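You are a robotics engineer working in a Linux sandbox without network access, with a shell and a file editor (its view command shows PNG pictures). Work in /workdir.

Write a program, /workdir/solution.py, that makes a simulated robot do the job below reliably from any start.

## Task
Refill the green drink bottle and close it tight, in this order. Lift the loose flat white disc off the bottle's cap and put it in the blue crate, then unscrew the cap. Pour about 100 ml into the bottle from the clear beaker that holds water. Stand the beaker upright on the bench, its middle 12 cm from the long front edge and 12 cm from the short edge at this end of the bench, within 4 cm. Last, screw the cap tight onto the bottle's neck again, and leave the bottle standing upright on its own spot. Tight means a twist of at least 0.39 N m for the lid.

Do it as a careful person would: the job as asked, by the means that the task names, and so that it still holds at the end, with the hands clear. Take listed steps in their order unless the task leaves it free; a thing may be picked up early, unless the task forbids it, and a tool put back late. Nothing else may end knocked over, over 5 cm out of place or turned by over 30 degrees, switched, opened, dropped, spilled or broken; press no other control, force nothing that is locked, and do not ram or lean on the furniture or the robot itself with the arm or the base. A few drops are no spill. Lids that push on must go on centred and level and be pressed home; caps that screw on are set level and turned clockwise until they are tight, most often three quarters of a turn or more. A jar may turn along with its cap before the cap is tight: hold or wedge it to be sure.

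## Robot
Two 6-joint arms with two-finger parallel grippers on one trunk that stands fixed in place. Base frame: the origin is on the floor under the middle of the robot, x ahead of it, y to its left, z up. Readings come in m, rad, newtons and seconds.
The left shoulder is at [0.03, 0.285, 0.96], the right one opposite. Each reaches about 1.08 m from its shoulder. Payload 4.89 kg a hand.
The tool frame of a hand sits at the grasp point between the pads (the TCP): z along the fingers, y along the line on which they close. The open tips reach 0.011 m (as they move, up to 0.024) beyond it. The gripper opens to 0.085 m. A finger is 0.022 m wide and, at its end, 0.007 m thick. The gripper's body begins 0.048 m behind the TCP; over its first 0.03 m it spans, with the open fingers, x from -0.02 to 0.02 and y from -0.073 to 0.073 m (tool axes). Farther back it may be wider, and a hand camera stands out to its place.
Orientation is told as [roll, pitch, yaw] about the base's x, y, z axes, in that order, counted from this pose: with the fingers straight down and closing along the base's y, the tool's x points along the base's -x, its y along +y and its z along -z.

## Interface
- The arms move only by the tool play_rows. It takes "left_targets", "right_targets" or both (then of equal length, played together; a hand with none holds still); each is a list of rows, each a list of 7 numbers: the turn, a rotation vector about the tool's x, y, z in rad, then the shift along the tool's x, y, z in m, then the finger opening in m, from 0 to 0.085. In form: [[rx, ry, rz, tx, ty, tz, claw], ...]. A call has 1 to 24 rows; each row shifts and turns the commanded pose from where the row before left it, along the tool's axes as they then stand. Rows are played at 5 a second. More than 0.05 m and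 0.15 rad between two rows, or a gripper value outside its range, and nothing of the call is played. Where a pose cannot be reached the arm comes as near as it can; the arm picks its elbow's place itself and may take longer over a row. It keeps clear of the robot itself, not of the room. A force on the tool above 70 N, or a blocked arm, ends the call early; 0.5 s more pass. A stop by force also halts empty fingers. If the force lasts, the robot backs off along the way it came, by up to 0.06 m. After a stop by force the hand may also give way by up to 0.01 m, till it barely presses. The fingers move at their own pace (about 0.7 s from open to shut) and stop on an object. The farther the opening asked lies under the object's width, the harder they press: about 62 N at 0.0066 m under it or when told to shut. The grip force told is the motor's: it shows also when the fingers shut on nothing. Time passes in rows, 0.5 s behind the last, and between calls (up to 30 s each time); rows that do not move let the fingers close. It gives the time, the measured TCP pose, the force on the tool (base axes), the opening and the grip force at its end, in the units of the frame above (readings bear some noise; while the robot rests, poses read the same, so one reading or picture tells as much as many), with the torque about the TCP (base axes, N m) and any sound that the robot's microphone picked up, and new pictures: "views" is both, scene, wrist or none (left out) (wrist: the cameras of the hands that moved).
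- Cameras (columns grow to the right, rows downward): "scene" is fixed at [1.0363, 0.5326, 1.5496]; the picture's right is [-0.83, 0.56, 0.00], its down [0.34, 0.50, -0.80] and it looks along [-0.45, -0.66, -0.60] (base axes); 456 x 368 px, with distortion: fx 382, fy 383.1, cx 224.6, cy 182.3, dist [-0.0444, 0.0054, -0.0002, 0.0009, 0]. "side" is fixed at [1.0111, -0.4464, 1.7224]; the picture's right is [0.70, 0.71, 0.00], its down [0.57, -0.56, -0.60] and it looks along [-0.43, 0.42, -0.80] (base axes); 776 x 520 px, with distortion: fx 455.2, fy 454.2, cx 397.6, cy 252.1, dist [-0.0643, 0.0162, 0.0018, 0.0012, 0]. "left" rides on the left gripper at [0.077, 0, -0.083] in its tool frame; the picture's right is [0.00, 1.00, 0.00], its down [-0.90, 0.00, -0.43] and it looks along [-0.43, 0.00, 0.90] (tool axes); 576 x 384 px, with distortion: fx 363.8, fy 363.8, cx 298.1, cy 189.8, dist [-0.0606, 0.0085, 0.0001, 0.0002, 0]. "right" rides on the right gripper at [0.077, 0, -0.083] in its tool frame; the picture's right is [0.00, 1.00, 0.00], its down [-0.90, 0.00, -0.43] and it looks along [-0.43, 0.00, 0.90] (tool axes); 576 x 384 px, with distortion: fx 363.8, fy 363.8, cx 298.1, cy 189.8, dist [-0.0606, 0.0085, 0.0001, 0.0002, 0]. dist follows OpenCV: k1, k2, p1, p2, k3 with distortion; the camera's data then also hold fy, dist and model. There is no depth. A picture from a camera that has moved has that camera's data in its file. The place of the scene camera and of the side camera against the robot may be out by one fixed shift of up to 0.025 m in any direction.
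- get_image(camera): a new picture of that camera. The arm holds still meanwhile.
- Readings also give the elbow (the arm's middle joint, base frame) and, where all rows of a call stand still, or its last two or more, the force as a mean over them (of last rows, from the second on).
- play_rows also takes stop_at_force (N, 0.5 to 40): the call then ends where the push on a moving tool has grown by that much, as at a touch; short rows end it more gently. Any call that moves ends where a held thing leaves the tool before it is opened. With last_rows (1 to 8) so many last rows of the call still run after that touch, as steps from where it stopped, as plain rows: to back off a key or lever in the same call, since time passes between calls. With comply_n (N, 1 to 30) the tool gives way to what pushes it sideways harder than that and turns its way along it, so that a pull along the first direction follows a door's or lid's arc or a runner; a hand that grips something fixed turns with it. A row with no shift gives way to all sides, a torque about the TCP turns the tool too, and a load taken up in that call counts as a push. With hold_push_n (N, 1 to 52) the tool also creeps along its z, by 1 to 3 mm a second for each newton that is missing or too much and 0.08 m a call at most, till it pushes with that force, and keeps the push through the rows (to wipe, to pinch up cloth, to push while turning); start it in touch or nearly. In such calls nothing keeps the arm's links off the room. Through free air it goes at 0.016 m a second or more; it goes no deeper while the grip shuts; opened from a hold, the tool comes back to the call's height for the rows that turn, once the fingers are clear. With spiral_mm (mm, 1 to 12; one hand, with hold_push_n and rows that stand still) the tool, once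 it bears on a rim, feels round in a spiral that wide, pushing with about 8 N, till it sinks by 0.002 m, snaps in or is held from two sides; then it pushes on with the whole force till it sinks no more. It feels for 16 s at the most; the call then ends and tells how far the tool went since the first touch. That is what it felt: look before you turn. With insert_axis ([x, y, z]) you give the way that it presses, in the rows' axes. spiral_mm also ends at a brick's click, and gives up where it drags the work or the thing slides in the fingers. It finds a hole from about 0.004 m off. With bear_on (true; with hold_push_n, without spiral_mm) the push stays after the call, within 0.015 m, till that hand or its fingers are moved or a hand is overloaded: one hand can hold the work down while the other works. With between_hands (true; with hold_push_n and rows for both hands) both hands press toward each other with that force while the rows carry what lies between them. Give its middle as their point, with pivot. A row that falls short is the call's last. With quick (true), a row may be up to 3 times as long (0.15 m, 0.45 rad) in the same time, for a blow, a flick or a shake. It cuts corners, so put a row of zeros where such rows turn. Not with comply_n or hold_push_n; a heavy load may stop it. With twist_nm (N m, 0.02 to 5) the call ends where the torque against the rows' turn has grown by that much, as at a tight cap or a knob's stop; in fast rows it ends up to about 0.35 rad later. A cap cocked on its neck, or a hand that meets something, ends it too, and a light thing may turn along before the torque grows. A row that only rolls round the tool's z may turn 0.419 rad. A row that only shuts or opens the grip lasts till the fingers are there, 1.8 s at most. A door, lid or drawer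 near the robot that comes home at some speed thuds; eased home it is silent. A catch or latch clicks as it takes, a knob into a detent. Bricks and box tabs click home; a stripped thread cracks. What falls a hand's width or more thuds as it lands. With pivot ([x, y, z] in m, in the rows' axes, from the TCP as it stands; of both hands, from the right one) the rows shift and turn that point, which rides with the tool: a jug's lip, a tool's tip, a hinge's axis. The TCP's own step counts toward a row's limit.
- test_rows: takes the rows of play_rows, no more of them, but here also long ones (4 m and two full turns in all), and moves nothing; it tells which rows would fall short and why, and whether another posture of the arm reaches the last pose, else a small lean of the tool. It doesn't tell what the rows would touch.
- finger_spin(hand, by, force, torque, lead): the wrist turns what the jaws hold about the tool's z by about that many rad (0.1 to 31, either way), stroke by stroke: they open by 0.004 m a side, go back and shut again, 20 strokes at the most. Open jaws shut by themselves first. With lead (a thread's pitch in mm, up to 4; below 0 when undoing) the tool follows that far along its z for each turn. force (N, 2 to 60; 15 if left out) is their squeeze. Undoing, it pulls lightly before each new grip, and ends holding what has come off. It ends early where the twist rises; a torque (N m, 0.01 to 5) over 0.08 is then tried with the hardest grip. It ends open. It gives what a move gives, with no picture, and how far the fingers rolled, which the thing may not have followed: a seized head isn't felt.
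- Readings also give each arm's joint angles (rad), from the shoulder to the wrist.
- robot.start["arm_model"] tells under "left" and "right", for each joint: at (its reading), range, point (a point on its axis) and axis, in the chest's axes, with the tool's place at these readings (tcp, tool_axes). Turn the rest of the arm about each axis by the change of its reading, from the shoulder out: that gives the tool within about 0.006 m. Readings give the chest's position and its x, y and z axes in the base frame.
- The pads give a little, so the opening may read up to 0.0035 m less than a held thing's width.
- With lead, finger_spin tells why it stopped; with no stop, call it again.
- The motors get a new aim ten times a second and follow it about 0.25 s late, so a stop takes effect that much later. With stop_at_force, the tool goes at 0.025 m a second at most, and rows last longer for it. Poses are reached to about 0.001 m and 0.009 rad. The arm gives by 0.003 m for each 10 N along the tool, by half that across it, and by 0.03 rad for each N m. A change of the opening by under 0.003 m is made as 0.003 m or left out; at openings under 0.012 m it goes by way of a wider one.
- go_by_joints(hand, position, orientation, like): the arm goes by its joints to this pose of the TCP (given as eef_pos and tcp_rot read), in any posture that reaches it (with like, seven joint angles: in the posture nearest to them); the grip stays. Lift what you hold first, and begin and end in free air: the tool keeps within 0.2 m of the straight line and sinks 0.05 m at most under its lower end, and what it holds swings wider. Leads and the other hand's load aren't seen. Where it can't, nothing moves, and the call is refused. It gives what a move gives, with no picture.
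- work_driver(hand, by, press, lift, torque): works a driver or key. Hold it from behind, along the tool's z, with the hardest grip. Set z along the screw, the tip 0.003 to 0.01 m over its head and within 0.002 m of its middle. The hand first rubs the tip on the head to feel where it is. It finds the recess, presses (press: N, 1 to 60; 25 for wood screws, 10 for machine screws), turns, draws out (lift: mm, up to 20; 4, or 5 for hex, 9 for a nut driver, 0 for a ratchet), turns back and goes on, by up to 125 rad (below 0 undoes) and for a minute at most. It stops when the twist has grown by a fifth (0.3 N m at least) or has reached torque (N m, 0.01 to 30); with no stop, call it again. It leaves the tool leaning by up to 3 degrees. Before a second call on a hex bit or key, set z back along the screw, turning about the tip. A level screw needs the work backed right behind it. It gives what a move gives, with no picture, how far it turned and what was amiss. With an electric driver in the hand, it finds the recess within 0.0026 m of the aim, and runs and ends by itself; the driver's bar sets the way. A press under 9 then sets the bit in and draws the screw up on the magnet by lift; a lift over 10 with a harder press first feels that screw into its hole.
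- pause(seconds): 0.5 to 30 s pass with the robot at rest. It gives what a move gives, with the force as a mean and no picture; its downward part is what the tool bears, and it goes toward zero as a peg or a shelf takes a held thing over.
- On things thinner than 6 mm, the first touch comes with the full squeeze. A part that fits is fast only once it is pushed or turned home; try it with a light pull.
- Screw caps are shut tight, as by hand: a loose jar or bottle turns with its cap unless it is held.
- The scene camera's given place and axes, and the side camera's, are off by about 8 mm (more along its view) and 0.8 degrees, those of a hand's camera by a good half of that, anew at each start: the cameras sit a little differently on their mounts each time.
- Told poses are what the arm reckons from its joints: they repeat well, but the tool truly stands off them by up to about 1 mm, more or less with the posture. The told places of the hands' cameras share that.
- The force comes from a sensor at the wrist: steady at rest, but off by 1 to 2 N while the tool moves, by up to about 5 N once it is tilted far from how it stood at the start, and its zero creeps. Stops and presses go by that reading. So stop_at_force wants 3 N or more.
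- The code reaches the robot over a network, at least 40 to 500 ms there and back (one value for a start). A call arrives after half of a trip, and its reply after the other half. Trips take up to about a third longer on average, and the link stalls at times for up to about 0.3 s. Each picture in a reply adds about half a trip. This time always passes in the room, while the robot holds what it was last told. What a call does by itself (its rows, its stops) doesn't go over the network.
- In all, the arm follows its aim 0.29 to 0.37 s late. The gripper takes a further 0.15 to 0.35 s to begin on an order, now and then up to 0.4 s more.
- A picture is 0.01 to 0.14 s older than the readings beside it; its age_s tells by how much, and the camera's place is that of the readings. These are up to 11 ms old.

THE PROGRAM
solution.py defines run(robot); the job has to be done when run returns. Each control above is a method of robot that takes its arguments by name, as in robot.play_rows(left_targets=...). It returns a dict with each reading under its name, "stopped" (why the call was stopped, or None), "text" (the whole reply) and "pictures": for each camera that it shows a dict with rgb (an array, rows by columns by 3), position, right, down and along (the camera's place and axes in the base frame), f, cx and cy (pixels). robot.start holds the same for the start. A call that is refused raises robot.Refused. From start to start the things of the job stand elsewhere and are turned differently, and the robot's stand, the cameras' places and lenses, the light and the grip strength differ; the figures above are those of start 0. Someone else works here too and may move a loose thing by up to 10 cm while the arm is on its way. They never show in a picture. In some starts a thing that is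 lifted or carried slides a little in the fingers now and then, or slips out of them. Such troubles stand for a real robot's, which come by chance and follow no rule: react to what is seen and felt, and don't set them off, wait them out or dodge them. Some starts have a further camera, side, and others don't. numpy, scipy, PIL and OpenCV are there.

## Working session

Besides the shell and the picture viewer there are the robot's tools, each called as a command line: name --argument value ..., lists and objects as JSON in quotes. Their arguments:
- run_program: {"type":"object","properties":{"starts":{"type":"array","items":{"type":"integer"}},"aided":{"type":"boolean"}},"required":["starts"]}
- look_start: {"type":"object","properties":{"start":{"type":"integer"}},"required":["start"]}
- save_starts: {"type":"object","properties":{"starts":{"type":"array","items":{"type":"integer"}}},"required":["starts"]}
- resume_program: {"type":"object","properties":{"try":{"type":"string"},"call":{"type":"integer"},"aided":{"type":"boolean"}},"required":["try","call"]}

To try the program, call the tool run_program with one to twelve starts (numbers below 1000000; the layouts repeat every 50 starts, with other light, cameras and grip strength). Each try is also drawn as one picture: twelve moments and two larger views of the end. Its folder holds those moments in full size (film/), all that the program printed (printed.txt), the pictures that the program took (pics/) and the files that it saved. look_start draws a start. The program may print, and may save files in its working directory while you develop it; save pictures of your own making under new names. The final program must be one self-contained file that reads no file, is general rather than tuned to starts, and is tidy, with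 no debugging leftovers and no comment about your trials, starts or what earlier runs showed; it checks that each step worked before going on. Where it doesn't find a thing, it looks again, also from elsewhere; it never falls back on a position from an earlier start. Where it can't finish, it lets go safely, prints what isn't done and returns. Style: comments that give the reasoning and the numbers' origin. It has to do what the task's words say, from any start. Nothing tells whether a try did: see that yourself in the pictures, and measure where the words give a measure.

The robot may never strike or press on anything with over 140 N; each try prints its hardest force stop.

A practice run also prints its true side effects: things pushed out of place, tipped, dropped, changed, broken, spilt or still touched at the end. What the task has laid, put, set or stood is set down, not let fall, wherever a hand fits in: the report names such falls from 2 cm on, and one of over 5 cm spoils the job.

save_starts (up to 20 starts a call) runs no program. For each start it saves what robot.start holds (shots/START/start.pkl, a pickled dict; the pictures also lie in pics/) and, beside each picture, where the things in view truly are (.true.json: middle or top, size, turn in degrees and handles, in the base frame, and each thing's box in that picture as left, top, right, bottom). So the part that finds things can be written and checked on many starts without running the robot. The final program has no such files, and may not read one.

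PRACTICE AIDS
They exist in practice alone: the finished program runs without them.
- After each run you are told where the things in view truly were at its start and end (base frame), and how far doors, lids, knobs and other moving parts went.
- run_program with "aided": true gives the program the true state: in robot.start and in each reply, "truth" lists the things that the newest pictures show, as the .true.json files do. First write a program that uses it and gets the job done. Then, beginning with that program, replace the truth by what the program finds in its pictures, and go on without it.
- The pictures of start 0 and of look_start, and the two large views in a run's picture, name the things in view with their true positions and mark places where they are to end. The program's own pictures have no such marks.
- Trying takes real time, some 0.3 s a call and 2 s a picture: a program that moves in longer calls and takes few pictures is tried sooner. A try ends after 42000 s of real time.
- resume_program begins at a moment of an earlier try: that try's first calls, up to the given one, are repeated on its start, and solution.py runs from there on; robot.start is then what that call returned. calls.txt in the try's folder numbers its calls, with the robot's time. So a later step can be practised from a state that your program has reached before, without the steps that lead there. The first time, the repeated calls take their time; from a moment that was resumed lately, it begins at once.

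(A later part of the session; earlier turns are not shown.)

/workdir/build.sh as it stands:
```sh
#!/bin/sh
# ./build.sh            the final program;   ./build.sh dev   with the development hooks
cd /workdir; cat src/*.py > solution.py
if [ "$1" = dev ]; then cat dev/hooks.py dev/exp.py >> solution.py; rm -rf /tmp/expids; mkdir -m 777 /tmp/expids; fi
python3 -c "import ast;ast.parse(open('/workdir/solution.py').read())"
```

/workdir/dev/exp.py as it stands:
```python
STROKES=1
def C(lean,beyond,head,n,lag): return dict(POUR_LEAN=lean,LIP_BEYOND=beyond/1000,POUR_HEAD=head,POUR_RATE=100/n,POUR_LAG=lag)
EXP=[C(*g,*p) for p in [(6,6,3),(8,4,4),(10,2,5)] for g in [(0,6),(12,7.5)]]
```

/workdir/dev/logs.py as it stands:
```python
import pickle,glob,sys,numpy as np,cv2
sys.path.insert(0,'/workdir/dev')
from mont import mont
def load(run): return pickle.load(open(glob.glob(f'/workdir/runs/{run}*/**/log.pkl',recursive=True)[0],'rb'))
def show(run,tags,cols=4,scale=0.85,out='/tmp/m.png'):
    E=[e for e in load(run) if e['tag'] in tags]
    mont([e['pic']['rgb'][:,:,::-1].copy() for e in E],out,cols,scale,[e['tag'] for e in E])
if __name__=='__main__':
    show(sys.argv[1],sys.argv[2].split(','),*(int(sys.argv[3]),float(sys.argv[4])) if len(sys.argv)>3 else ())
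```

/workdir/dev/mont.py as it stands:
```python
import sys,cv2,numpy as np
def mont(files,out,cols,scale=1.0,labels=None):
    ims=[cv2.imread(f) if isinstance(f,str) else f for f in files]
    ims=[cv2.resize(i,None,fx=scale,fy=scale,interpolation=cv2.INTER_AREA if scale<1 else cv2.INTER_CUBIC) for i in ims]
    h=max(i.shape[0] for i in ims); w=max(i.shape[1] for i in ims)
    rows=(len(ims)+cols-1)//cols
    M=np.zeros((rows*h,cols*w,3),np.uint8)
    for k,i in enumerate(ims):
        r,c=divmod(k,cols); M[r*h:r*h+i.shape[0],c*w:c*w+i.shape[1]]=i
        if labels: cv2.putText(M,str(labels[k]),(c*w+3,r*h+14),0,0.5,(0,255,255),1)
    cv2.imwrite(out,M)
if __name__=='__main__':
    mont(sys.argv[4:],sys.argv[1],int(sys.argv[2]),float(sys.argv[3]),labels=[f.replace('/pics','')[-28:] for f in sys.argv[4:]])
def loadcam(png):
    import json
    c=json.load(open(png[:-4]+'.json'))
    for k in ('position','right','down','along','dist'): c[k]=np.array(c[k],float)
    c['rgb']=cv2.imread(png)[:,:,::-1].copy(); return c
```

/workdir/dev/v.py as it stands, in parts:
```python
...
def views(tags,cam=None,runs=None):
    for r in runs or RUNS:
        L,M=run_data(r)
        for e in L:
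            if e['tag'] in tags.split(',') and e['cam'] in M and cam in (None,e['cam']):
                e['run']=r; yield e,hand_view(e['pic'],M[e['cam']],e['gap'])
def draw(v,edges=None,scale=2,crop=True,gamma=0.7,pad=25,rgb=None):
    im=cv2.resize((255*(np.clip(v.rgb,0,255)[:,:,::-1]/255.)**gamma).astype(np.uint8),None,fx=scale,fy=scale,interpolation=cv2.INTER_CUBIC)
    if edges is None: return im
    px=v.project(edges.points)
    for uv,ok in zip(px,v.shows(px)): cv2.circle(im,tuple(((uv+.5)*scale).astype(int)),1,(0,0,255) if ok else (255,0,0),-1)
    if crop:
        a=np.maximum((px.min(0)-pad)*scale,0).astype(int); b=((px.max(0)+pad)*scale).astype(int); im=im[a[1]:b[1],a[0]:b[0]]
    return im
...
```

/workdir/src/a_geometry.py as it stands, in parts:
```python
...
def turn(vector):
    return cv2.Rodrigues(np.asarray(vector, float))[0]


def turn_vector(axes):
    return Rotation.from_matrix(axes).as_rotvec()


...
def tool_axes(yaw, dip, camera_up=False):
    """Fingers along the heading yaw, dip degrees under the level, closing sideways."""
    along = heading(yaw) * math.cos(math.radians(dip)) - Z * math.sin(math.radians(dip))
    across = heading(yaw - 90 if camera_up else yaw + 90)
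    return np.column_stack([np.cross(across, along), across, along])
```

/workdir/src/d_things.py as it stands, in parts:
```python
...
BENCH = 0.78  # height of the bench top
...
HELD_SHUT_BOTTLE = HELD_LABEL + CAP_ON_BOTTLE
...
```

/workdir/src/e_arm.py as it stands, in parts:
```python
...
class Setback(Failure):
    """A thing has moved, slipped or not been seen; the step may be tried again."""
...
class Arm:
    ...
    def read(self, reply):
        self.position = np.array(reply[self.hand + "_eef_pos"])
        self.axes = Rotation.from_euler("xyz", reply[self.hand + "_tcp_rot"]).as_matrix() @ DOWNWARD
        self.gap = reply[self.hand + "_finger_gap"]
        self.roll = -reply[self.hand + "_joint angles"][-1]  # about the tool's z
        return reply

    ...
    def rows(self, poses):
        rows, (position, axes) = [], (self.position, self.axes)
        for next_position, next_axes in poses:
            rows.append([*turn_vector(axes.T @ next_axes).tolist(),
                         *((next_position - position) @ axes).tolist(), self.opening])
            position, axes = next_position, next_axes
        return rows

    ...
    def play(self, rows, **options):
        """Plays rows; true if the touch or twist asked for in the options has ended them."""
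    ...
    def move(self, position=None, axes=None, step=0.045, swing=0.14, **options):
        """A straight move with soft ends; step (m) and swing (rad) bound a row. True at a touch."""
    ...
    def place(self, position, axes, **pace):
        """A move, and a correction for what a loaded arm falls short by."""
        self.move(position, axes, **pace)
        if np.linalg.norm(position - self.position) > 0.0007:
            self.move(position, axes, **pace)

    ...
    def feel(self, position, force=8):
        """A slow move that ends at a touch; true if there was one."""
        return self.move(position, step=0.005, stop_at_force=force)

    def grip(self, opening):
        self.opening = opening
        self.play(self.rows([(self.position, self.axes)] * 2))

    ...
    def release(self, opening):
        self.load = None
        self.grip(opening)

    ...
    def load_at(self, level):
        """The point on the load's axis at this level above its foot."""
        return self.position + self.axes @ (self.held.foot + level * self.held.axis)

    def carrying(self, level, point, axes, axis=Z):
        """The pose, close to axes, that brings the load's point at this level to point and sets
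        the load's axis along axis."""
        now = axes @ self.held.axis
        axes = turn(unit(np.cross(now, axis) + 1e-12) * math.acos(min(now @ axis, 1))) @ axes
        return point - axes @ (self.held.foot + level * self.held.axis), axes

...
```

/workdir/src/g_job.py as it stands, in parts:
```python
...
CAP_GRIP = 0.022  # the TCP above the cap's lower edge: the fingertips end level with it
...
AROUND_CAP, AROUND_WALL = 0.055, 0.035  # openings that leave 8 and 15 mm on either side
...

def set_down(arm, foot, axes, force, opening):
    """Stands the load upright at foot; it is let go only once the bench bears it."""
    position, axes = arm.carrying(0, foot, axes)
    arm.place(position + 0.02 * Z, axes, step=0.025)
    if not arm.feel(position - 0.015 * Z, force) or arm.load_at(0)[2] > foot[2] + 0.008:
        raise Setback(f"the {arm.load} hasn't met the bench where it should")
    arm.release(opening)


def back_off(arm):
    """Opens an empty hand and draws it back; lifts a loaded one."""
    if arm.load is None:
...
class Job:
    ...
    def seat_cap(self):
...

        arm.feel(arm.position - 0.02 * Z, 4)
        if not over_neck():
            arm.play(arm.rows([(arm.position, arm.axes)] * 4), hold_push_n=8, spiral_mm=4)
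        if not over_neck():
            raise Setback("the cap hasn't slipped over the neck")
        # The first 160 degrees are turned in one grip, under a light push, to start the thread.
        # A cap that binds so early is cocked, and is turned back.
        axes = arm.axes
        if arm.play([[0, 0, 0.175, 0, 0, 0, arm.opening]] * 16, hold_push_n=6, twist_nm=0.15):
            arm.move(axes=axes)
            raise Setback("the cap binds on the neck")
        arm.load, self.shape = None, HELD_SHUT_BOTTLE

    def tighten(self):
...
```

View /tmp/m.png

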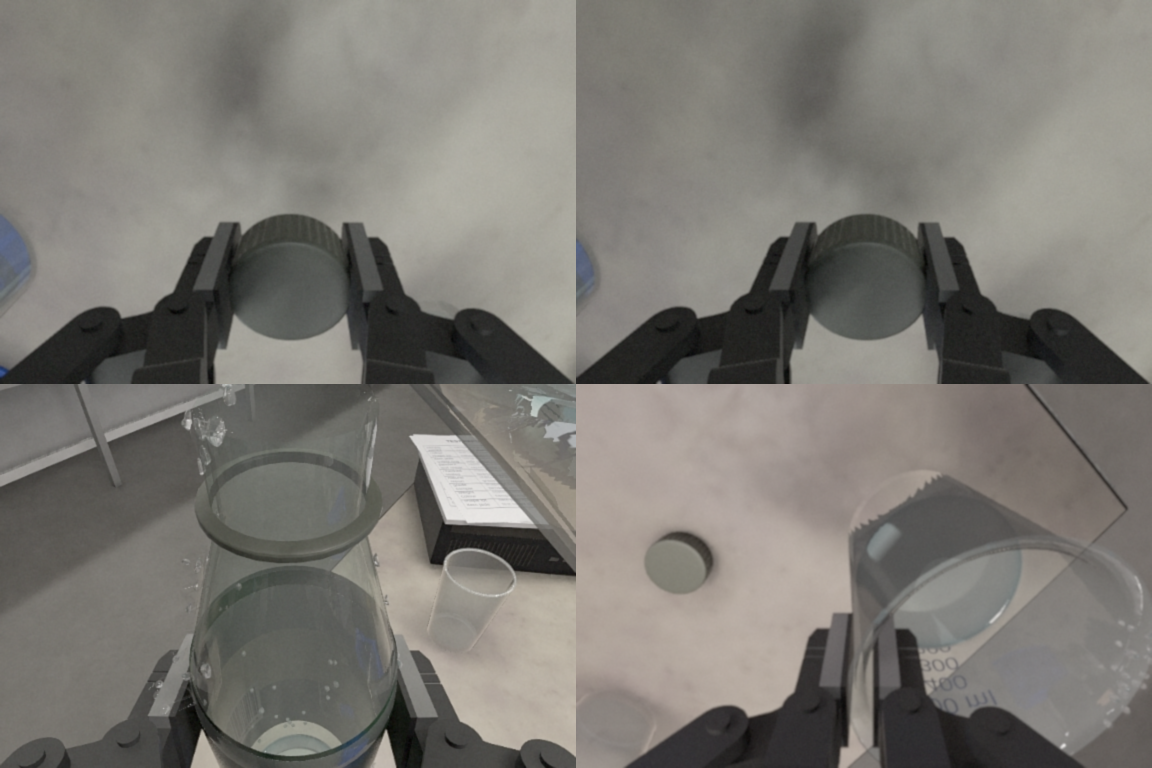

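```bash
cd /workdir && python3 - <<'E'
def sub(f,a,b):
    s=open(f).read(); assert s.count(a)==1,(f,a,s.count(a)); open(f,'w').write(s.replace(a,b))
f='src/g_job.py'
sub(f,'''def set_down(arm, foot, axes, force, opening):
    """Stands the load upright at foot; it is let go only once the bench bears it."""
    position, axes = arm.carrying(0, foot, axes)
    arm.place(position + 0.02 * Z, axes, step=0.025)
    if not arm.feel(position - 0.015 * Z, force) or arm.load_at(0)[2] > foot[2] + 0.008:
        raise Setback(f"the {arm.load} hasn't met the bench where it should")
    arm.release(opening)
''','''def set_down(arm, foot, axes, force, opening):
    """Stands the load upright at foot; it is let go only once the bench is felt. A cap that has
    slid up between the pads leaves the fingertips to feel it, and is eased down from there."""
    position, axes = arm.carrying(0, foot, axes)
    position[2] = max(position[2], BENCH + CAP_GRIP)
    arm.place(position + 0.02 * Z, axes, step=0.025)
    if not arm.feel(position - 0.015 * Z, force) or arm.position[2] > position[2] + 0.008:
        raise Setback(f"the {arm.load} hasn't met the bench where it should")
    arm.release(arm.gap + 0.006)
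    arm.grip(opening)
''')
sub(f,'''        axes = arm.axes
        if arm.play([[0, 0, 0.175, 0, 0, 0, arm.opening]] * 16, hold_push_n=6, twist_nm=0.15):
            arm.move(axes=axes)
            raise Setback("the cap binds on the neck")
        arm.load, self.shape = None, HELD_SHUT_BOTTLE
''','''        foot, axes = arm.load_at(0), arm.axes

        def turned(angles):
            return arm.rows([arm.carrying(0, foot, turn(-angle * Z) @ axes) for angle in angles])

        if arm.play(turned(np.linspace(0.14, 2.8, 20)), hold_push_n=6, twist_nm=0.15):
            arm.play(turned(np.linspace(turn_vector(axes @ arm.axes.T)[2], 0, 22)[1:]))
            raise Setback("the cap binds on the neck")
        # However the cap sat in the fingers, the hand now stands square over it.
        foot = arm.load_at(0)
        arm.release(AROUND_CAP)
        arm.move(foot + CAP_GRIP * Z, tool_axes(-60, 90), step=0.01)
        self.shape = HELD_SHUT_BOTTLE
''')
E
./build.sh dev
```

```text
(no output)
```

run_program --starts '[43,77,9,31,35,33,41,11,3,23,5,6]' --aided true

```text
start 43: the program ran to its end; ended at 232 s after 122 calls; force stops 0; side effects: drink was pushed out of place; drink is still touched; water jug is still touched; picture: runs/027_start43/film.png
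truly, at the start (base frame, m): plastic lid middle [0.86, -0.115, 1.014], turned -90.0 degrees; sample crate middle [0.621, -0.221, 0.83], turned -99.0 degrees; drink bottle middle [0.86, -0.115, 0.892], turned -35.0 degrees; beaker middle [0.597, 0.061, 0.841], turned -7.0 degrees; lab bench middle [0.927, -1.615, 0.39], turned -90.0 degrees
truly, at the end (base frame, m): plastic lid middle [0.567, -0.183, 0.789], turned -34.0 degrees; sample crate middle [0.621, -0.221, 0.83], turned -99.0 degrees; drink bottle middle [0.547, -0.217, 1.058], turned -36.0 degrees; beaker middle [0.569, 0.15, 1.027], turned -9.0 degrees; lab bench middle [0.927, -1.615, 0.39], turned -90.0 degrees; sample bag middle [0.698, -0.216, 0.845], turned -9.0 degrees; sample bag middle [0.709, -0.182, 0.848], turned -9.0 degrees; sample bag middle [0.706, -0.167, 0.845], turned -9.0 degrees; sample bag middle [0.704, -0.253, 0.842], turned -9.0 degrees; sample bag middle [0.7, -0.241, 0.837], turned -9.0 degrees; sample bag middle [0.689, -0.274, 0.836], turned -9.0 degrees; sample bag middle [0.712, -0.205, 0.841], turned -9.0 degrees; lid middle [0.764, 0.188, 0.788], turned 177.0 degrees; drinking glass middle [0.839, 0.071, 0.838], turned -90.0 degrees; sample bag middle [0.538, -0.492, 0.783], turned 2.0 degrees; sample bag middle [0.611, -0.495, 0.783], turned 2.0 degrees
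   0.0 EXP 7 {'POUR_LEAN': 12, 'LIP_BEYOND': 0.0075, 'POUR_HEAD': 6, 'POUR_RATE': 16.666666666666668, 'POUR_LAG': 3}
 208.3 STROKE weighed 77 of 100 water 243 onset 60.3
 227.0 POURED gone 83 weighed 77

start 77: the program ran to its end; ended at 227 s after 123 calls; force stops 0; side effects: spilled 9 ml or g; drink was pushed out of place; drink is still touched; water jug is still touched; something was spilt; picture: runs/027_start77/film.png
truly, at the start (base frame, m): plastic lid middle [0.91, -0.115, 1.014], turned -90.0 degrees; sample crate middle [0.671, -0.221, 0.83], turned -99.0 degrees; drink bottle middle [0.91, -0.115, 0.892], turned -35.0 degrees; beaker middle [0.551, 0.045, 0.841], turned 131.0 degrees; lab bench middle [0.977, -1.615, 0.39], turned -90.0 degrees
truly, at the end (base frame, m): plastic lid middle [0.618, -0.184, 0.789], turned -37.0 degrees; sample crate middle [0.671, -0.221, 0.83], turned -99.0 degrees; drink bottle middle [0.534, -0.224, 1.059], turned -40.0 degrees; beaker middle [0.62, 0.147, 1.026], turned 140.0 degrees; lab bench middle [0.977, -1.615, 0.39], turned -90.0 degrees; lid middle [0.73, 0.048, 0.788], turned -36.0 degrees; sample bag middle [0.748, -0.216, 0.845], turned -9.0 degrees; sample bag middle [0.739, -0.274, 0.836], turned -9.0 degrees; sample bag middle [0.759, -0.182, 0.848], turned -9.0 degrees; sample bag middle [0.75, -0.241, 0.837], turned -9.0 degrees; sample bag middle [0.754, -0.253, 0.842], turned -9.0 degrees; sample bag middle [0.755, -0.167, 0.845], turned -9.0 degrees; sample bag middle [0.762, -0.205, 0.841], turned -9.0 degrees; drinking glass middle [0.889, 0.071, 0.838], turned -90.0 degrees; sample bag middle [0.588, -0.492, 0.783], turned 2.0 degrees; sample bag middle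 [0.661, -0.495, 0.783], turned 2.0 degrees
   0.0 EXP 11 {'POUR_LEAN': 12, 'LIP_BEYOND': 0.0075, 'POUR_HEAD': 10, 'POUR_RATE': 50.0, 'POUR_LAG': 5}
 205.0 STROKE weighed 87 of 100 water 266 onset 58.3
 222.2 POURED gone 85 weighed 87

start 9: the program ran to its end; ended at 225 s after 122 calls; force stops 0; side effects: drink was pushed out of place; drink is still touched; water jug is still touched; picture: runs/027_start9/film.png
truly, at the start (base frame, m): plastic lid middle [0.91, -0.115, 1.014], turned -90.0 degrees; sample crate middle [0.671, -0.221, 0.83], turned -99.0 degrees; drink bottle middle [0.91, -0.115, 0.892], turned -35.0 degrees; beaker middle [0.623, -0.007, 0.841], turned -180.0 degrees; lab bench middle [0.977, -1.615, 0.39], turned -90.0 degrees
truly, at the end (base frame, m): plastic lid middle [0.615, -0.184, 0.789], turned -37.0 degrees; sample crate middle [0.671, -0.221, 0.83], turned -99.0 degrees; drink bottle middle [0.546, -0.215, 1.056], turned -40.0 degrees; beaker middle [0.618, 0.146, 1.026], turned 179.0 degrees; lab bench middle [0.977, -1.615, 0.39], turned -90.0 degrees; lid middle [0.767, 0.127, 0.788], turned 146.0 degrees; sample bag middle [0.748, -0.216, 0.845], turned -9.0 degrees; sample bag middle [0.739, -0.274, 0.836], turned -9.0 degrees; sample bag middle [0.759, -0.182, 0.848], turned -9.0 degrees; sample bag middle [0.75, -0.241, 0.837], turned -9.0 degrees; sample bag middle [0.755, -0.167, 0.845], turned -9.0 degrees; sample bag middle [0.754, -0.253, 0.842], turned -9.0 degrees; sample bag middle [0.762, -0.205, 0.841], turned -9.0 degrees; drinking glass middle [0.889, 0.071, 0.838], turned -90.0 degrees; sample bag middle [0.588, -0.492, 0.783], turned 2.0 degrees; sample bag middle [0.661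, -0.495, 0.783], turned 2.0 degrees
   0.0 EXP 9 {'POUR_LEAN': 12, 'LIP_BEYOND': 0.0075, 'POUR_HEAD': 8, 'POUR_RATE': 25.0, 'POUR_LAG': 4}
 203.2 STROKE weighed 155 of 100 water 311 onset 54.1
 220.8 POURED gone 94 weighed 155

start 31: the program ran to its end; ended at 219 s after 117 calls; force stops 0; side effects: drink was pushed out of place; drink is still touched; water jug is still touched; picture: runs/027_start31/film.png
truly, at the start (base frame, m): plastic lid middle [0.96, -0.115, 1.014], turned -90.0 degrees; sample crate middle [0.721, -0.221, 0.83], turned -99.0 degrees; drink bottle middle [0.96, -0.115, 0.892], turned -35.0 degrees; beaker middle [0.628, 0.023, 0.841], turned -170.0 degrees; lab bench middle [1.027, -1.615, 0.39], turned -90.0 degrees
truly, at the end (base frame, m): plastic lid middle [0.668, -0.183, 0.789], turned -33.0 degrees; sample crate middle [0.721, -0.221, 0.83], turned -99.0 degrees; drink bottle middle [0.544, -0.217, 1.058], turned -37.0 degrees; beaker middle [0.669, 0.146, 1.026], turned -173.0 degrees; lab bench middle [1.027, -1.615, 0.39], turned -90.0 degrees; lid middle [0.78, 0.227, 0.788], turned -64.0 degrees; drinking glass middle [0.939, 0.071, 0.838], turned -90.0 degrees; sample bag middle [0.798, -0.217, 0.845], turned -9.0 degrees; sample bag middle [0.789, -0.274, 0.836], turned -9.0 degrees; sample bag middle [0.8, -0.241, 0.837], turned -9.0 degrees; sample bag middle [0.809, -0.182, 0.848], turned -9.0 degrees; sample bag middle [0.804, -0.253, 0.842], turned -9.0 degrees; sample bag middle [0.805, -0.167, 0.845], turned -9.0 degrees; sample bag middle [0.812, -0.205, 0.841], turned -9.0 degrees; sample bag middle [0.638, -0.492, 0.783], turned 2.0 degrees; sample bag middle [0.711, -0.495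, 0.783], turned 2.0 degrees
   0.0 EXP 2 {'POUR_LEAN': 0, 'LIP_BEYOND': 0.006, 'POUR_HEAD': 8, 'POUR_RATE': 25.0, 'POUR_LAG': 4}
 196.9 STROKE weighed 72 of 100 water 330 onset 52.0
 214.8 POURED gone 86 weighed 72

start 35: the program ran to its end; ended at 268 s after 149 calls; force stops 0; side effects: drink/cap on the floor; spilled 28 ml or g; drink was pushed out of place; drink is still touched; water jug is still touched; something was spilt; picture: runs/027_start35/film.png
truly, at the start (base frame, m): plastic lid middle [0.91, -0.115, 1.014], turned -90.0 degrees; sample crate middle [0.659, -0.208, 0.83], turned -105.0 degrees; drink bottle middle [0.91, -0.115, 0.892], turned -35.0 degrees; beaker middle [0.766, 0.029, 0.841], turned -168.0 degrees; lab bench middle [0.977, -1.615, 0.39], turned -90.0 degrees
truly, at the end (base frame, m): plastic lid middle [0.607, -0.169, 0.789], turned -41.0 degrees; sample crate middle [0.659, -0.208, 0.83], turned -105.0 degrees; drink bottle middle [0.545, -0.217, 1.058], turned -39.0 degrees; beaker middle [0.619, 0.146, 1.029], turned -154.0 degrees; lab bench middle [0.977, -1.615, 0.39], turned -90.0 degrees; sample bag middle [0.736, -0.211, 0.845], turned -15.0 degrees; sample bag middle [0.721, -0.267, 0.836], turned -15.0 degrees; sample bag middle [0.738, -0.249, 0.842], turned -15.0 degrees; sample bag middle [0.736, -0.235, 0.837], turned -15.0 degrees; sample bag middle [0.751, -0.178, 0.848], turned -15.0 degrees; sample bag middle [0.748, -0.163, 0.845], turned -15.0 degrees; sample bag middle [0.751, -0.201, 0.841], turned -15.0 degrees; drinking glass middle [0.889, 0.071, 0.838], turned -90.0 degrees; sample bag middle [0.588, -0.492, 0.783], turned 2.0 degrees; sample bag middle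 [0.661, -0.495, 0.783], turned 2.0 degrees; sample bag middle [0.632, -0.538, 0.79], turned -6.0 degrees
   0.0 EXP 4 {'POUR_LEAN': 0, 'LIP_BEYOND': 0.006, 'POUR_HEAD': 10, 'POUR_RATE': 50.0, 'POUR_LAG': 5}
 138.2 Trying again: the cap has slipped out of the fingers.
 189.2 STROKE weighed 47 of 100 water 257 onset 59.1
 243.5 STROKE weighed 34 of 29 water 186 onset 65.4
 263.5 POURED gone 107 weighed 81

start 33: the program ran to its end; ended at 252 s after 123 calls; force stops 0; side effects: drink was pushed out of place; drink is still touched; water jug is still touched; picture: runs/027_start33/film.png
truly, at the start (base frame, m): plastic lid middle [0.86, -0.065, 1.014], turned -90.0 degrees; sample crate middle [0.637, -0.172, 0.83], turned -97.0 degrees; drink bottle middle [0.86, -0.065, 0.892], turned -35.0 degrees; beaker middle [0.588, 0.036, 0.841], turned 176.0 degrees; lab bench middle [0.927, -1.565, 0.39], turned -90.0 degrees
truly, at the end (base frame, m): plastic lid middle [0.581, -0.136, 0.789], turned -31.0 degrees; sample crate middle [0.637, -0.172, 0.83], turned -97.0 degrees; drink bottle middle [0.547, -0.216, 1.059], turned -38.0 degrees; beaker middle [0.567, 0.196, 1.026], turned 176.0 degrees; lab bench middle [0.927, -1.565, 0.39], turned -90.0 degrees; sample bag middle [0.713, -0.167, 0.843], turned -7.0 degrees; sample bag middle [0.706, -0.232, 0.833], turned -7.0 degrees; sample bag middle [0.72, -0.209, 0.838], turned -7.0 degrees; sample bag middle [0.716, -0.196, 0.834], turned -7.0 degrees; sample bag middle [0.724, -0.129, 0.848], turned -7.0 degrees; sample bag middle [0.727, -0.153, 0.841], turned -7.0 degrees; sample bag middle [0.719, -0.115, 0.845], turned -7.0 degrees; lid middle [0.757, 0.235, 0.788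], turned 176.0 degrees; drinking glass middle [0.839, 0.121, 0.838], turned -90.0 degrees; sample bag middle [0.538, -0.442, 0.783], turned 2.0 degrees; sample bag middle [0.611, -0.445, 0.783], turned 2.0 degrees
   0.0 EXP 1 {'POUR_LEAN': 12, 'LIP_BEYOND': 0.0075, 'POUR_HEAD': 6, 'POUR_RATE': 16.666666666666668, 'POUR_LAG': 3}
 227.1 STROKE weighed 137 of 100 water 319 onset 53.2
 246.1 POURED gone 89 weighed 137

start 41: the program ran to its end; ended at 251 s after 148 calls; force stops 0; side effects: drink was pushed out of place; drink is still touched; water jug is still touched; picture: runs/027_start41/film.png
truly, at the start (base frame, m): plastic lid middle [0.91, -0.065, 1.014], turned -90.0 degrees; sample crate middle [0.671, -0.171, 0.83], turned -99.0 degrees; drink bottle middle [0.91, -0.065, 0.892], turned -35.0 degrees; beaker middle [0.874, 0.241, 0.841], turned 21.0 degrees; lab bench middle [0.977, -1.565, 0.39], turned -90.0 degrees
truly, at the end (base frame, m): plastic lid middle [0.615, -0.135, 0.789], turned -36.0 degrees; sample crate middle [0.671, -0.171, 0.83], turned -99.0 degrees; drink bottle middle [0.548, -0.215, 1.055], turned -40.0 degrees; beaker middle [0.619, 0.196, 1.026], turned 86.0 degrees; lab bench middle [0.977, -1.565, 0.39], turned -90.0 degrees; lid middle [0.752, 0.075, 0.788], turned -126.0 degrees; sample bag middle [0.739, -0.224, 0.836], turned -9.0 degrees; sample bag middle [0.748, -0.166, 0.845], turned -9.0 degrees; sample bag middle [0.754, -0.203, 0.842], turned -9.0 degrees; sample bag middle [0.75, -0.191, 0.837], turned -9.0 degrees; sample bag middle [0.759, -0.132, 0.848], turned -9.0 degrees; sample bag middle [0.762, -0.155, 0.841], turned -9.0 degrees; sample bag middle [0.755, -0.117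, 0.845], turned -9.0 degrees; drinking glass middle [0.889, 0.121, 0.838], turned -90.0 degrees; sample bag middle [0.588, -0.442, 0.783], turned 2.0 degrees; sample bag middle [0.661, -0.445, 0.783], turned 2.0 degrees
   0.0 EXP 0 {'POUR_LEAN': 0, 'LIP_BEYOND': 0.006, 'POUR_HEAD': 6, 'POUR_RATE': 16.666666666666668, 'POUR_LAG': 3}
 173.3 Trying again: the beaker has slipped out of the fingers.
 229.7 STROKE weighed 76 of 100 water 306 onset 54.6
 246.9 POURED gone 93 weighed 76

start 11: the program ran to its end; ended at 226 s after 120 calls; force stops 0; side effects: spilled 6 ml or g; drink was pushed out of place; drink is still touched; water jug is still touched; something was spilt; picture: runs/027_start11/film.png
truly, at the start (base frame, m): plastic lid middle [0.91, -0.065, 1.014], turned -90.0 degrees; sample crate middle [0.671, -0.171, 0.83], turned -99.0 degrees; drink bottle middle [0.91, -0.065, 0.892], turned -35.0 degrees; beaker middle [0.659, 0.269, 0.841], turned -147.0 degrees; lab bench middle [0.977, -1.565, 0.39], turned -90.0 degrees
truly, at the end (base frame, m): plastic lid middle [0.62, -0.136, 0.789], turned -37.0 degrees; sample crate middle [0.671, -0.171, 0.83], turned -99.0 degrees; drink bottle middle [0.542, -0.219, 1.056], turned -40.0 degrees; beaker middle [0.62, 0.196, 1.026], turned -142.0 degrees; lab bench middle [0.977, -1.565, 0.39], turned -90.0 degrees; lid middle [0.75, 0.076, 0.788], turned -124.0 degrees; sample bag middle [0.739, -0.224, 0.836], turned -9.0 degrees; sample bag middle [0.748, -0.166, 0.845], turned -9.0 degrees; sample bag middle [0.754, -0.203, 0.842], turned -9.0 degrees; sample bag middle [0.75, -0.191, 0.837], turned -9.0 degrees; sample bag middle [0.759, -0.132, 0.848], turned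 -9.0 degrees; sample bag middle [0.762, -0.155, 0.841], turned -9.0 degrees; sample bag middle [0.755, -0.117, 0.845], turned -9.0 degrees; drinking glass middle [0.889, 0.121, 0.838], turned -90.0 degrees; sample bag middle [0.588, -0.442, 0.783], turned 2.0 degrees; sample bag middle [0.661, -0.445, 0.783], turned 2.0 degrees
   0.0 EXP 5 {'POUR_LEAN': 12, 'LIP_BEYOND': 0.0075, 'POUR_HEAD': 10, 'POUR_RATE': 50.0, 'POUR_LAG': 5}
 203.4 STROKE weighed 98 of 100 water 307 onset 54.5
 222.0 POURED gone 88 weighed 98

start 3: the program ran to its end; ended at 282 s after 121 calls; force stops 0; side effects: drink was pushed out of place; drink is still touched; water jug is still touched; picture: runs/027_start3/film.png
truly, at the start (base frame, m): plastic lid middle [0.91, -0.065, 1.014], turned -90.0 degrees; sample crate middle [0.628, -0.158, 0.83], turned -94.0 degrees; drink bottle middle [0.91, -0.065, 0.892], turned -35.0 degrees; beaker middle [0.6, 0.057, 0.841], turned -100.0 degrees; lab bench middle [0.977, -1.565, 0.39], turned -90.0 degrees
truly, at the end (base frame, m): plastic lid middle [0.568, -0.127, 0.789], turned -29.0 degrees; sample crate middle [0.628, -0.158, 0.83], turned -94.0 degrees; drink bottle middle [0.545, -0.215, 1.058], turned -36.0 degrees; beaker middle [0.618, 0.196, 1.026], turned -99.0 degrees; lab bench middle [0.977, -1.565, 0.39], turned -90.0 degrees; sample bag middle [0.7, -0.205, 0.836], turned -4.0 degrees; sample bag middle [0.704, -0.147, 0.845], turned -4.0 degrees; sample bag middle [0.714, -0.183, 0.842], turned -4.0 degrees; sample bag middle [0.708, -0.171, 0.837], turned -4.0 degrees; sample bag middle [0.713, -0.111, 0.848], turned -4.0 degrees; sample bag middle [0.717, -0.135, 0.841], turned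 -4.0 degrees; sample bag middle [0.708, -0.097, 0.845], turned -4.0 degrees; lid middle [0.787, 0.237, 0.788], turned 148.0 degrees; drinking glass middle [0.889, 0.121, 0.838], turned -90.0 degrees; sample bag middle [0.588, -0.442, 0.783], turned 2.0 degrees; sample bag middle [0.661, -0.445, 0.783], turned 2.0 degrees
   0.0 EXP 3 {'POUR_LEAN': 12, 'LIP_BEYOND': 0.0075, 'POUR_HEAD': 8, 'POUR_RATE': 25.0, 'POUR_LAG': 4}
 251.4 STROKE weighed 77 of 100 water 262 onset 58.6
 274.4 POURED gone 92 weighed 77

start 23: the program ran to its end; ended at 245 s after 120 calls; force stops 0; side effects: drink was pushed out of place; drink is still touched; water jug is still touched; picture: runs/027_start23/film.png
truly, at the start (base frame, m): plastic lid middle [0.86, -0.115, 1.014], turned -90.0 degrees; sample crate middle [0.6, -0.162, 0.83], turned -106.0 degrees; drink bottle middle [0.86, -0.115, 0.892], turned -35.0 degrees; beaker middle [0.736, 0.181, 0.841], turned 5.0 degrees; lab bench middle [0.927, -1.615, 0.39], turned -90.0 degrees
truly, at the end (base frame, m): plastic lid middle [0.552, -0.118, 0.789], turned -40.0 degrees; sample crate middle [0.6, -0.162, 0.83], turned -106.0 degrees; drink bottle middle [0.543, -0.219, 1.06], turned -37.0 degrees; beaker middle [0.569, 0.149, 1.025], turned 4.0 degrees; lab bench middle [0.927, -1.615, 0.39], turned -90.0 degrees; sample bag middle [0.661, -0.223, 0.836], turned -16.0 degrees; sample bag middle [0.679, -0.204, 0.842], turned -16.0 degrees; sample bag middle [0.677, -0.167, 0.845], turned -16.0 degrees; sample bag middle [0.676, -0.191, 0.837], turned -16.0 degrees; sample bag middle [0.692, -0.158, 0.841], turned -16.0 degrees; sample bag middle [0.693, -0.134, 0.848], turned -16.0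 degrees; sample bag middle [0.691, -0.119, 0.845], turned -16.0 degrees; lid middle [0.718, 0.03, 0.788], turned 176.0 degrees; drinking glass middle [0.839, 0.071, 0.838], turned -90.0 degrees; sample bag middle [0.538, -0.492, 0.783], turned 2.0 degrees; sample bag middle [0.611, -0.495, 0.783], turned 2.0 degrees
   0.0 EXP 8 {'POUR_LEAN': 0, 'LIP_BEYOND': 0.006, 'POUR_HEAD': 8, 'POUR_RATE': 25.0, 'POUR_LAG': 4}
 219.6 STROKE weighed 85 of 100 water 282 onset 56.8
 239.4 POURED gone 88 weighed 85

start 5: the program ran to its end; ended at 242 s after 121 calls; force stops 0; side effects: drink was pushed out of place; drink is still touched; water jug is still touched; picture: runs/027_start5/film.png
truly, at the start (base frame, m): plastic lid middle [0.91, -0.065, 1.014], turned -90.0 degrees; sample crate middle [0.623, -0.151, 0.83], turned -84.0 degrees; drink bottle middle [0.91, -0.065, 0.892], turned -35.0 degrees; beaker middle [0.832, 0.248, 0.841], turned -136.0 degrees; lab bench middle [0.977, -1.565, 0.39], turned -90.0 degrees
truly, at the end (base frame, m): plastic lid middle [0.559, -0.126, 0.789], turned -18.0 degrees; sample crate middle [0.623, -0.151, 0.83], turned -84.0 degrees; drink bottle middle [0.546, -0.216, 1.059], turned -37.0 degrees; beaker middle [0.618, 0.196, 1.026], turned -134.0 degrees; lab bench middle [0.977, -1.565, 0.39], turned -90.0 degrees; sample bag middle [0.702, -0.184, 0.836], turned 6.0 degrees; sample bag middle [0.696, -0.127, 0.845], turned 6.0 degrees; sample bag middle [0.711, -0.16, 0.842], turned 6.0 degrees; lid middle [0.746, 0.097, 0.788], turned -124.0 degrees; sample bag middle [0.704, -0.149, 0.837], turned 6.0 degrees; sample bag middle [0.698, -0.09, 0.848], turned 6.0 degrees; sample bag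 middle [0.706, -0.112, 0.841], turned 6.0 degrees; sample bag middle [0.69, -0.077, 0.845], turned 6.0 degrees; drinking glass middle [0.889, 0.121, 0.838], turned -90.0 degrees; sample bag middle [0.588, -0.442, 0.783], turned 2.0 degrees; sample bag middle [0.661, -0.445, 0.783], turned 2.0 degrees
   0.0 EXP 6 {'POUR_LEAN': 0, 'LIP_BEYOND': 0.006, 'POUR_HEAD': 6, 'POUR_RATE': 16.666666666666668, 'POUR_LAG': 3}
 217.7 STROKE weighed 138 of 100 water 309 onset 54.3
 237.0 POURED gone 89 weighed 138

start 6: the program ran to its end; ended at 272 s after 121 calls; force stops 0; side effects: spilled 5 ml or g; drink was pushed out of place; drink is still touched; water jug is still touched; something was spilt; picture: runs/027_start6/film.png
truly, at the start (base frame, m): plastic lid middle [0.86, -0.115, 1.014], turned -90.0 degrees; sample crate middle [0.617, -0.167, 0.83], turned -108.0 degrees; drink bottle middle [0.86, -0.115, 0.892], turned -35.0 degrees; beaker middle [0.609, 0.223, 0.841], turned 116.0 degrees; lab bench middle [0.927, -1.615, 0.39], turned -90.0 degrees; sample bag middle [0.675, -0.23, 0.836], turned -18.0 degrees; sample bag middle [0.694, -0.212, 0.842], turned -18.0 degrees; sample bag middle [0.693, -0.175, 0.845], turned -18.0 degrees; sample bag middle [0.692, -0.199, 0.837], turned -18.0 degrees; sample bag middle [0.71, -0.142, 0.848], turned -18.0 degrees; sample bag middle [0.709, -0.166, 0.841], turned -18.0 degrees; sample bag middle [0.709, -0.127, 0.845], turned -18.0 degrees
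truly, at the end (base frame, m): plastic lid middle [0.568, -0.119, 0.789], turned -41.0 degrees; sample crate middle [0.617, -0.167, 0.83], turned -108.0 degrees; drink bottle middle [0.548, -0.214, 1.056], turned -36.0 degrees; beaker middle [0.568, 0.147, 1.026], turned 116.0 degrees; lab bench middle [0.927, -1.615, 0.39], turned -90.0 degrees; sample bag middle [0.675, -0.23, 0.836], turned -18.0 degrees; sample bag middle [0.694, -0.212, 0.842], turned -18.0 degrees; sample bag middle [0.693, -0.175, 0.845], turned -18.0 degrees; sample bag middle [0.692, -0.199, 0.837], turned -18.0 degrees; sample bag middle [0.709, -0.166, 0.841], turned -18.0 degrees; sample bag middle [0.71, -0.142, 0.848], turned -18.0 degrees; sample bag middle [0.709, -0.127, 0.845], turned -18.0 degrees; lid middle [0.778, 0.187, 0.788], turned 147.0 degrees; drinking glass middle [0.839, 0.071, 0.838], turned -90.0 degrees; sample bag middle [0.538, -0.492, 0.783], turned 2.0 degrees; sample bag middle [0.611, -0.495, 0.783], turned 2.0 degrees
   0.0 EXP 10 {'POUR_LEAN': 0, 'LIP_BEYOND': 0.006, 'POUR_HEAD': 10, 'POUR_RATE': 50.0, 'POUR_LAG': 5}
 242.5 STROKE weighed 76 of 100 water 256 onset 59.2
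 265.2 POURED gone 90 weighed 76
```

```bash
cd /workdir; grep -vE "   (find|crate|corner)" runs/027_start35/log.txt | cut -c1-250 | sed -n 5,30p; sed -n 56,68p runs/027_start35/calls.txt | cut -c1-60 | tr '\n' ';'; cat > /tmp/a.py <<'E'
exec(open('/workdir/dev/v.py').read())
ims=[];lab=[]
for s in ['026_start27','027_start41','027_start5','027_start43','027_start33','027_start31','027_start23','027_start9','027_start3','027_start6','027_start35','027_start11']:
    e,v=list(views('pour/pour_once,pour/pour_once/stroke','right',[s]))[0]
    ims.append(draw(v,scale=1,gamma=.75)[:,70:510]); l=open(f'/workdir/runs/{s}/log.txt').readline(); d=eval(l[l.index('{'):]); lab.append(f"{s[9:]} lean {d['POUR_LEAN']} head {d['POUR_HEAD']}")
mont(ims,'/tmp/m.png',4,0.9,lab)
E
python3 /tmp/a.py
```

```text
 122.8    unscrew/<genexpr>/spin finger_spin {'hand': 'left', 'by': -12, 'force': 40, 'lead': -4} it has come off its thread and is still held p [ 581.5  100.6 1169.6] F [-0.7, 0.5, -0.3] M -0.01 -6.475
 138.2    lay_cap play_rows {} stopped in row 13 (left hand): the held thing left the tool; p [ 768.3  206.5 1079.9] F [-0.6, 0.1, 0.8] M -0.01 
 138.2    SOUND heard: thud
 138.2 Trying again: the cap has slipped out of the fingers.
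 139.8    SOUND heard: thud, thud
 158.7    held pour/pick_beaker/gauge beaker 0.75 moved [-0.2 -0.1 -0. ] [-0.2 -0.2 -0. ] err [ 0.2  0.5 -2. ] tilt 0.4 0
 168.5    held pour/pour_once beaker 0.78 moved [ 0.2 -0.2 -1.4] [ 0.2 -0.2 -0. ] err [ 0.1 -0.7 -0.5] tilt 24.8 25
 174.6    held pour/pour_once/present_bottle bottle 0.79 moved [-0.3  0.2  0.4] [ 0.1 -0.2  0.3] err [-0.2 -0.5 -1. ] tilt 0.4 0
 180.8    held pour/pour_once/stroke beaker 0.78 moved [-0.5  0.5  1.8] [-0.2  0.3  0. ] err [ 1.8 -0.9 -2. ] tilt 50.4 50
 189.2 STROKE weighed 47 of 100 water 257 onset 59.1
 207.2    held pour/hold_over_goal beaker 0.72 moved [-0.9 -0.6  1.2] [-0.4 -0.4 -0. ] err [ 1.1  0.4 -3.4] tilt 0.7 0
 209.8    held pour/hold_over_goal beaker 0.72 moved [-0.  0.  0.] [-0. -0. -0.] err [ 0.8  0.8 -3.3] tilt 0.1 1
 209.8    held pour/gauge beaker 0.73 moved [-0. -0.  0.] [-0. -0. -0.] err [ 0.8  0.8 -3.3] tilt 0.1 1
 220.1    held pour/pour_once beaker 0.76 moved [ 1.9  0.3 -4. ] [1.  0.1 0. ] err [0.2 0.4 0.1] tilt 25.4 26
 222.7    held pour/pour_once beaker 0.78 moved [ 0.  0. -0.] [ 0. -0.  0.] err [0.4 0.2 0.7] tilt 25.1 25
 229.7    held pour/pour_once/present_bottle bottle 0.8 moved [-0.5  0.1 -1.2] [ 0.  -0.1  0.1] err [ 0.1  0.2 -0.5] tilt 0.2 0
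 235.4    held pour/pour_once/stroke beaker 0.78 moved [0.  0.1 0. ] [0.1 0.  0. ] err [ 0.5  0.7 -0. ] tilt 56.3 57
 243.5 STROKE weighed 34 of 29 water 186 onset 65.4
 261.8    held pour/hold_over_goal beaker 0.72 moved [-1.9 -0.4  4. ] [-1.1 -0.1 -0. ] err [ 1.2  0.8 -3.5] tilt 1.0 0
 263.5    held pour/hold_over_goal beaker 0.75 moved [-0.1 -0.1  0.1] [-0.  -0.1 -0. ] err [ 1.5  1.3 -3.6] tilt 0.1 1
 263.5    held pour/gauge beaker 0.73 moved [ 0.  -0.  -0.1] [ 0. -0. -0.] err [ 0.5  0.3 -3.5] tilt 0.1 1
 263.5 POURED gone 107 weighed 81
56 89.1 s play_rows;57 122.8 s finger_spin;58 123.9 s play_rows;59 126.0 s play_rows;60 128.1 s play_rows;61 131.3 s play_rows;62 134.8 s play_rows;63 138.2 s play_rows;64 139.8 s play_rows;65 141.7 s play_rows;66 142.9 s play_rows;67 145.2 s play_rows;68 145.2 s get_image;
```

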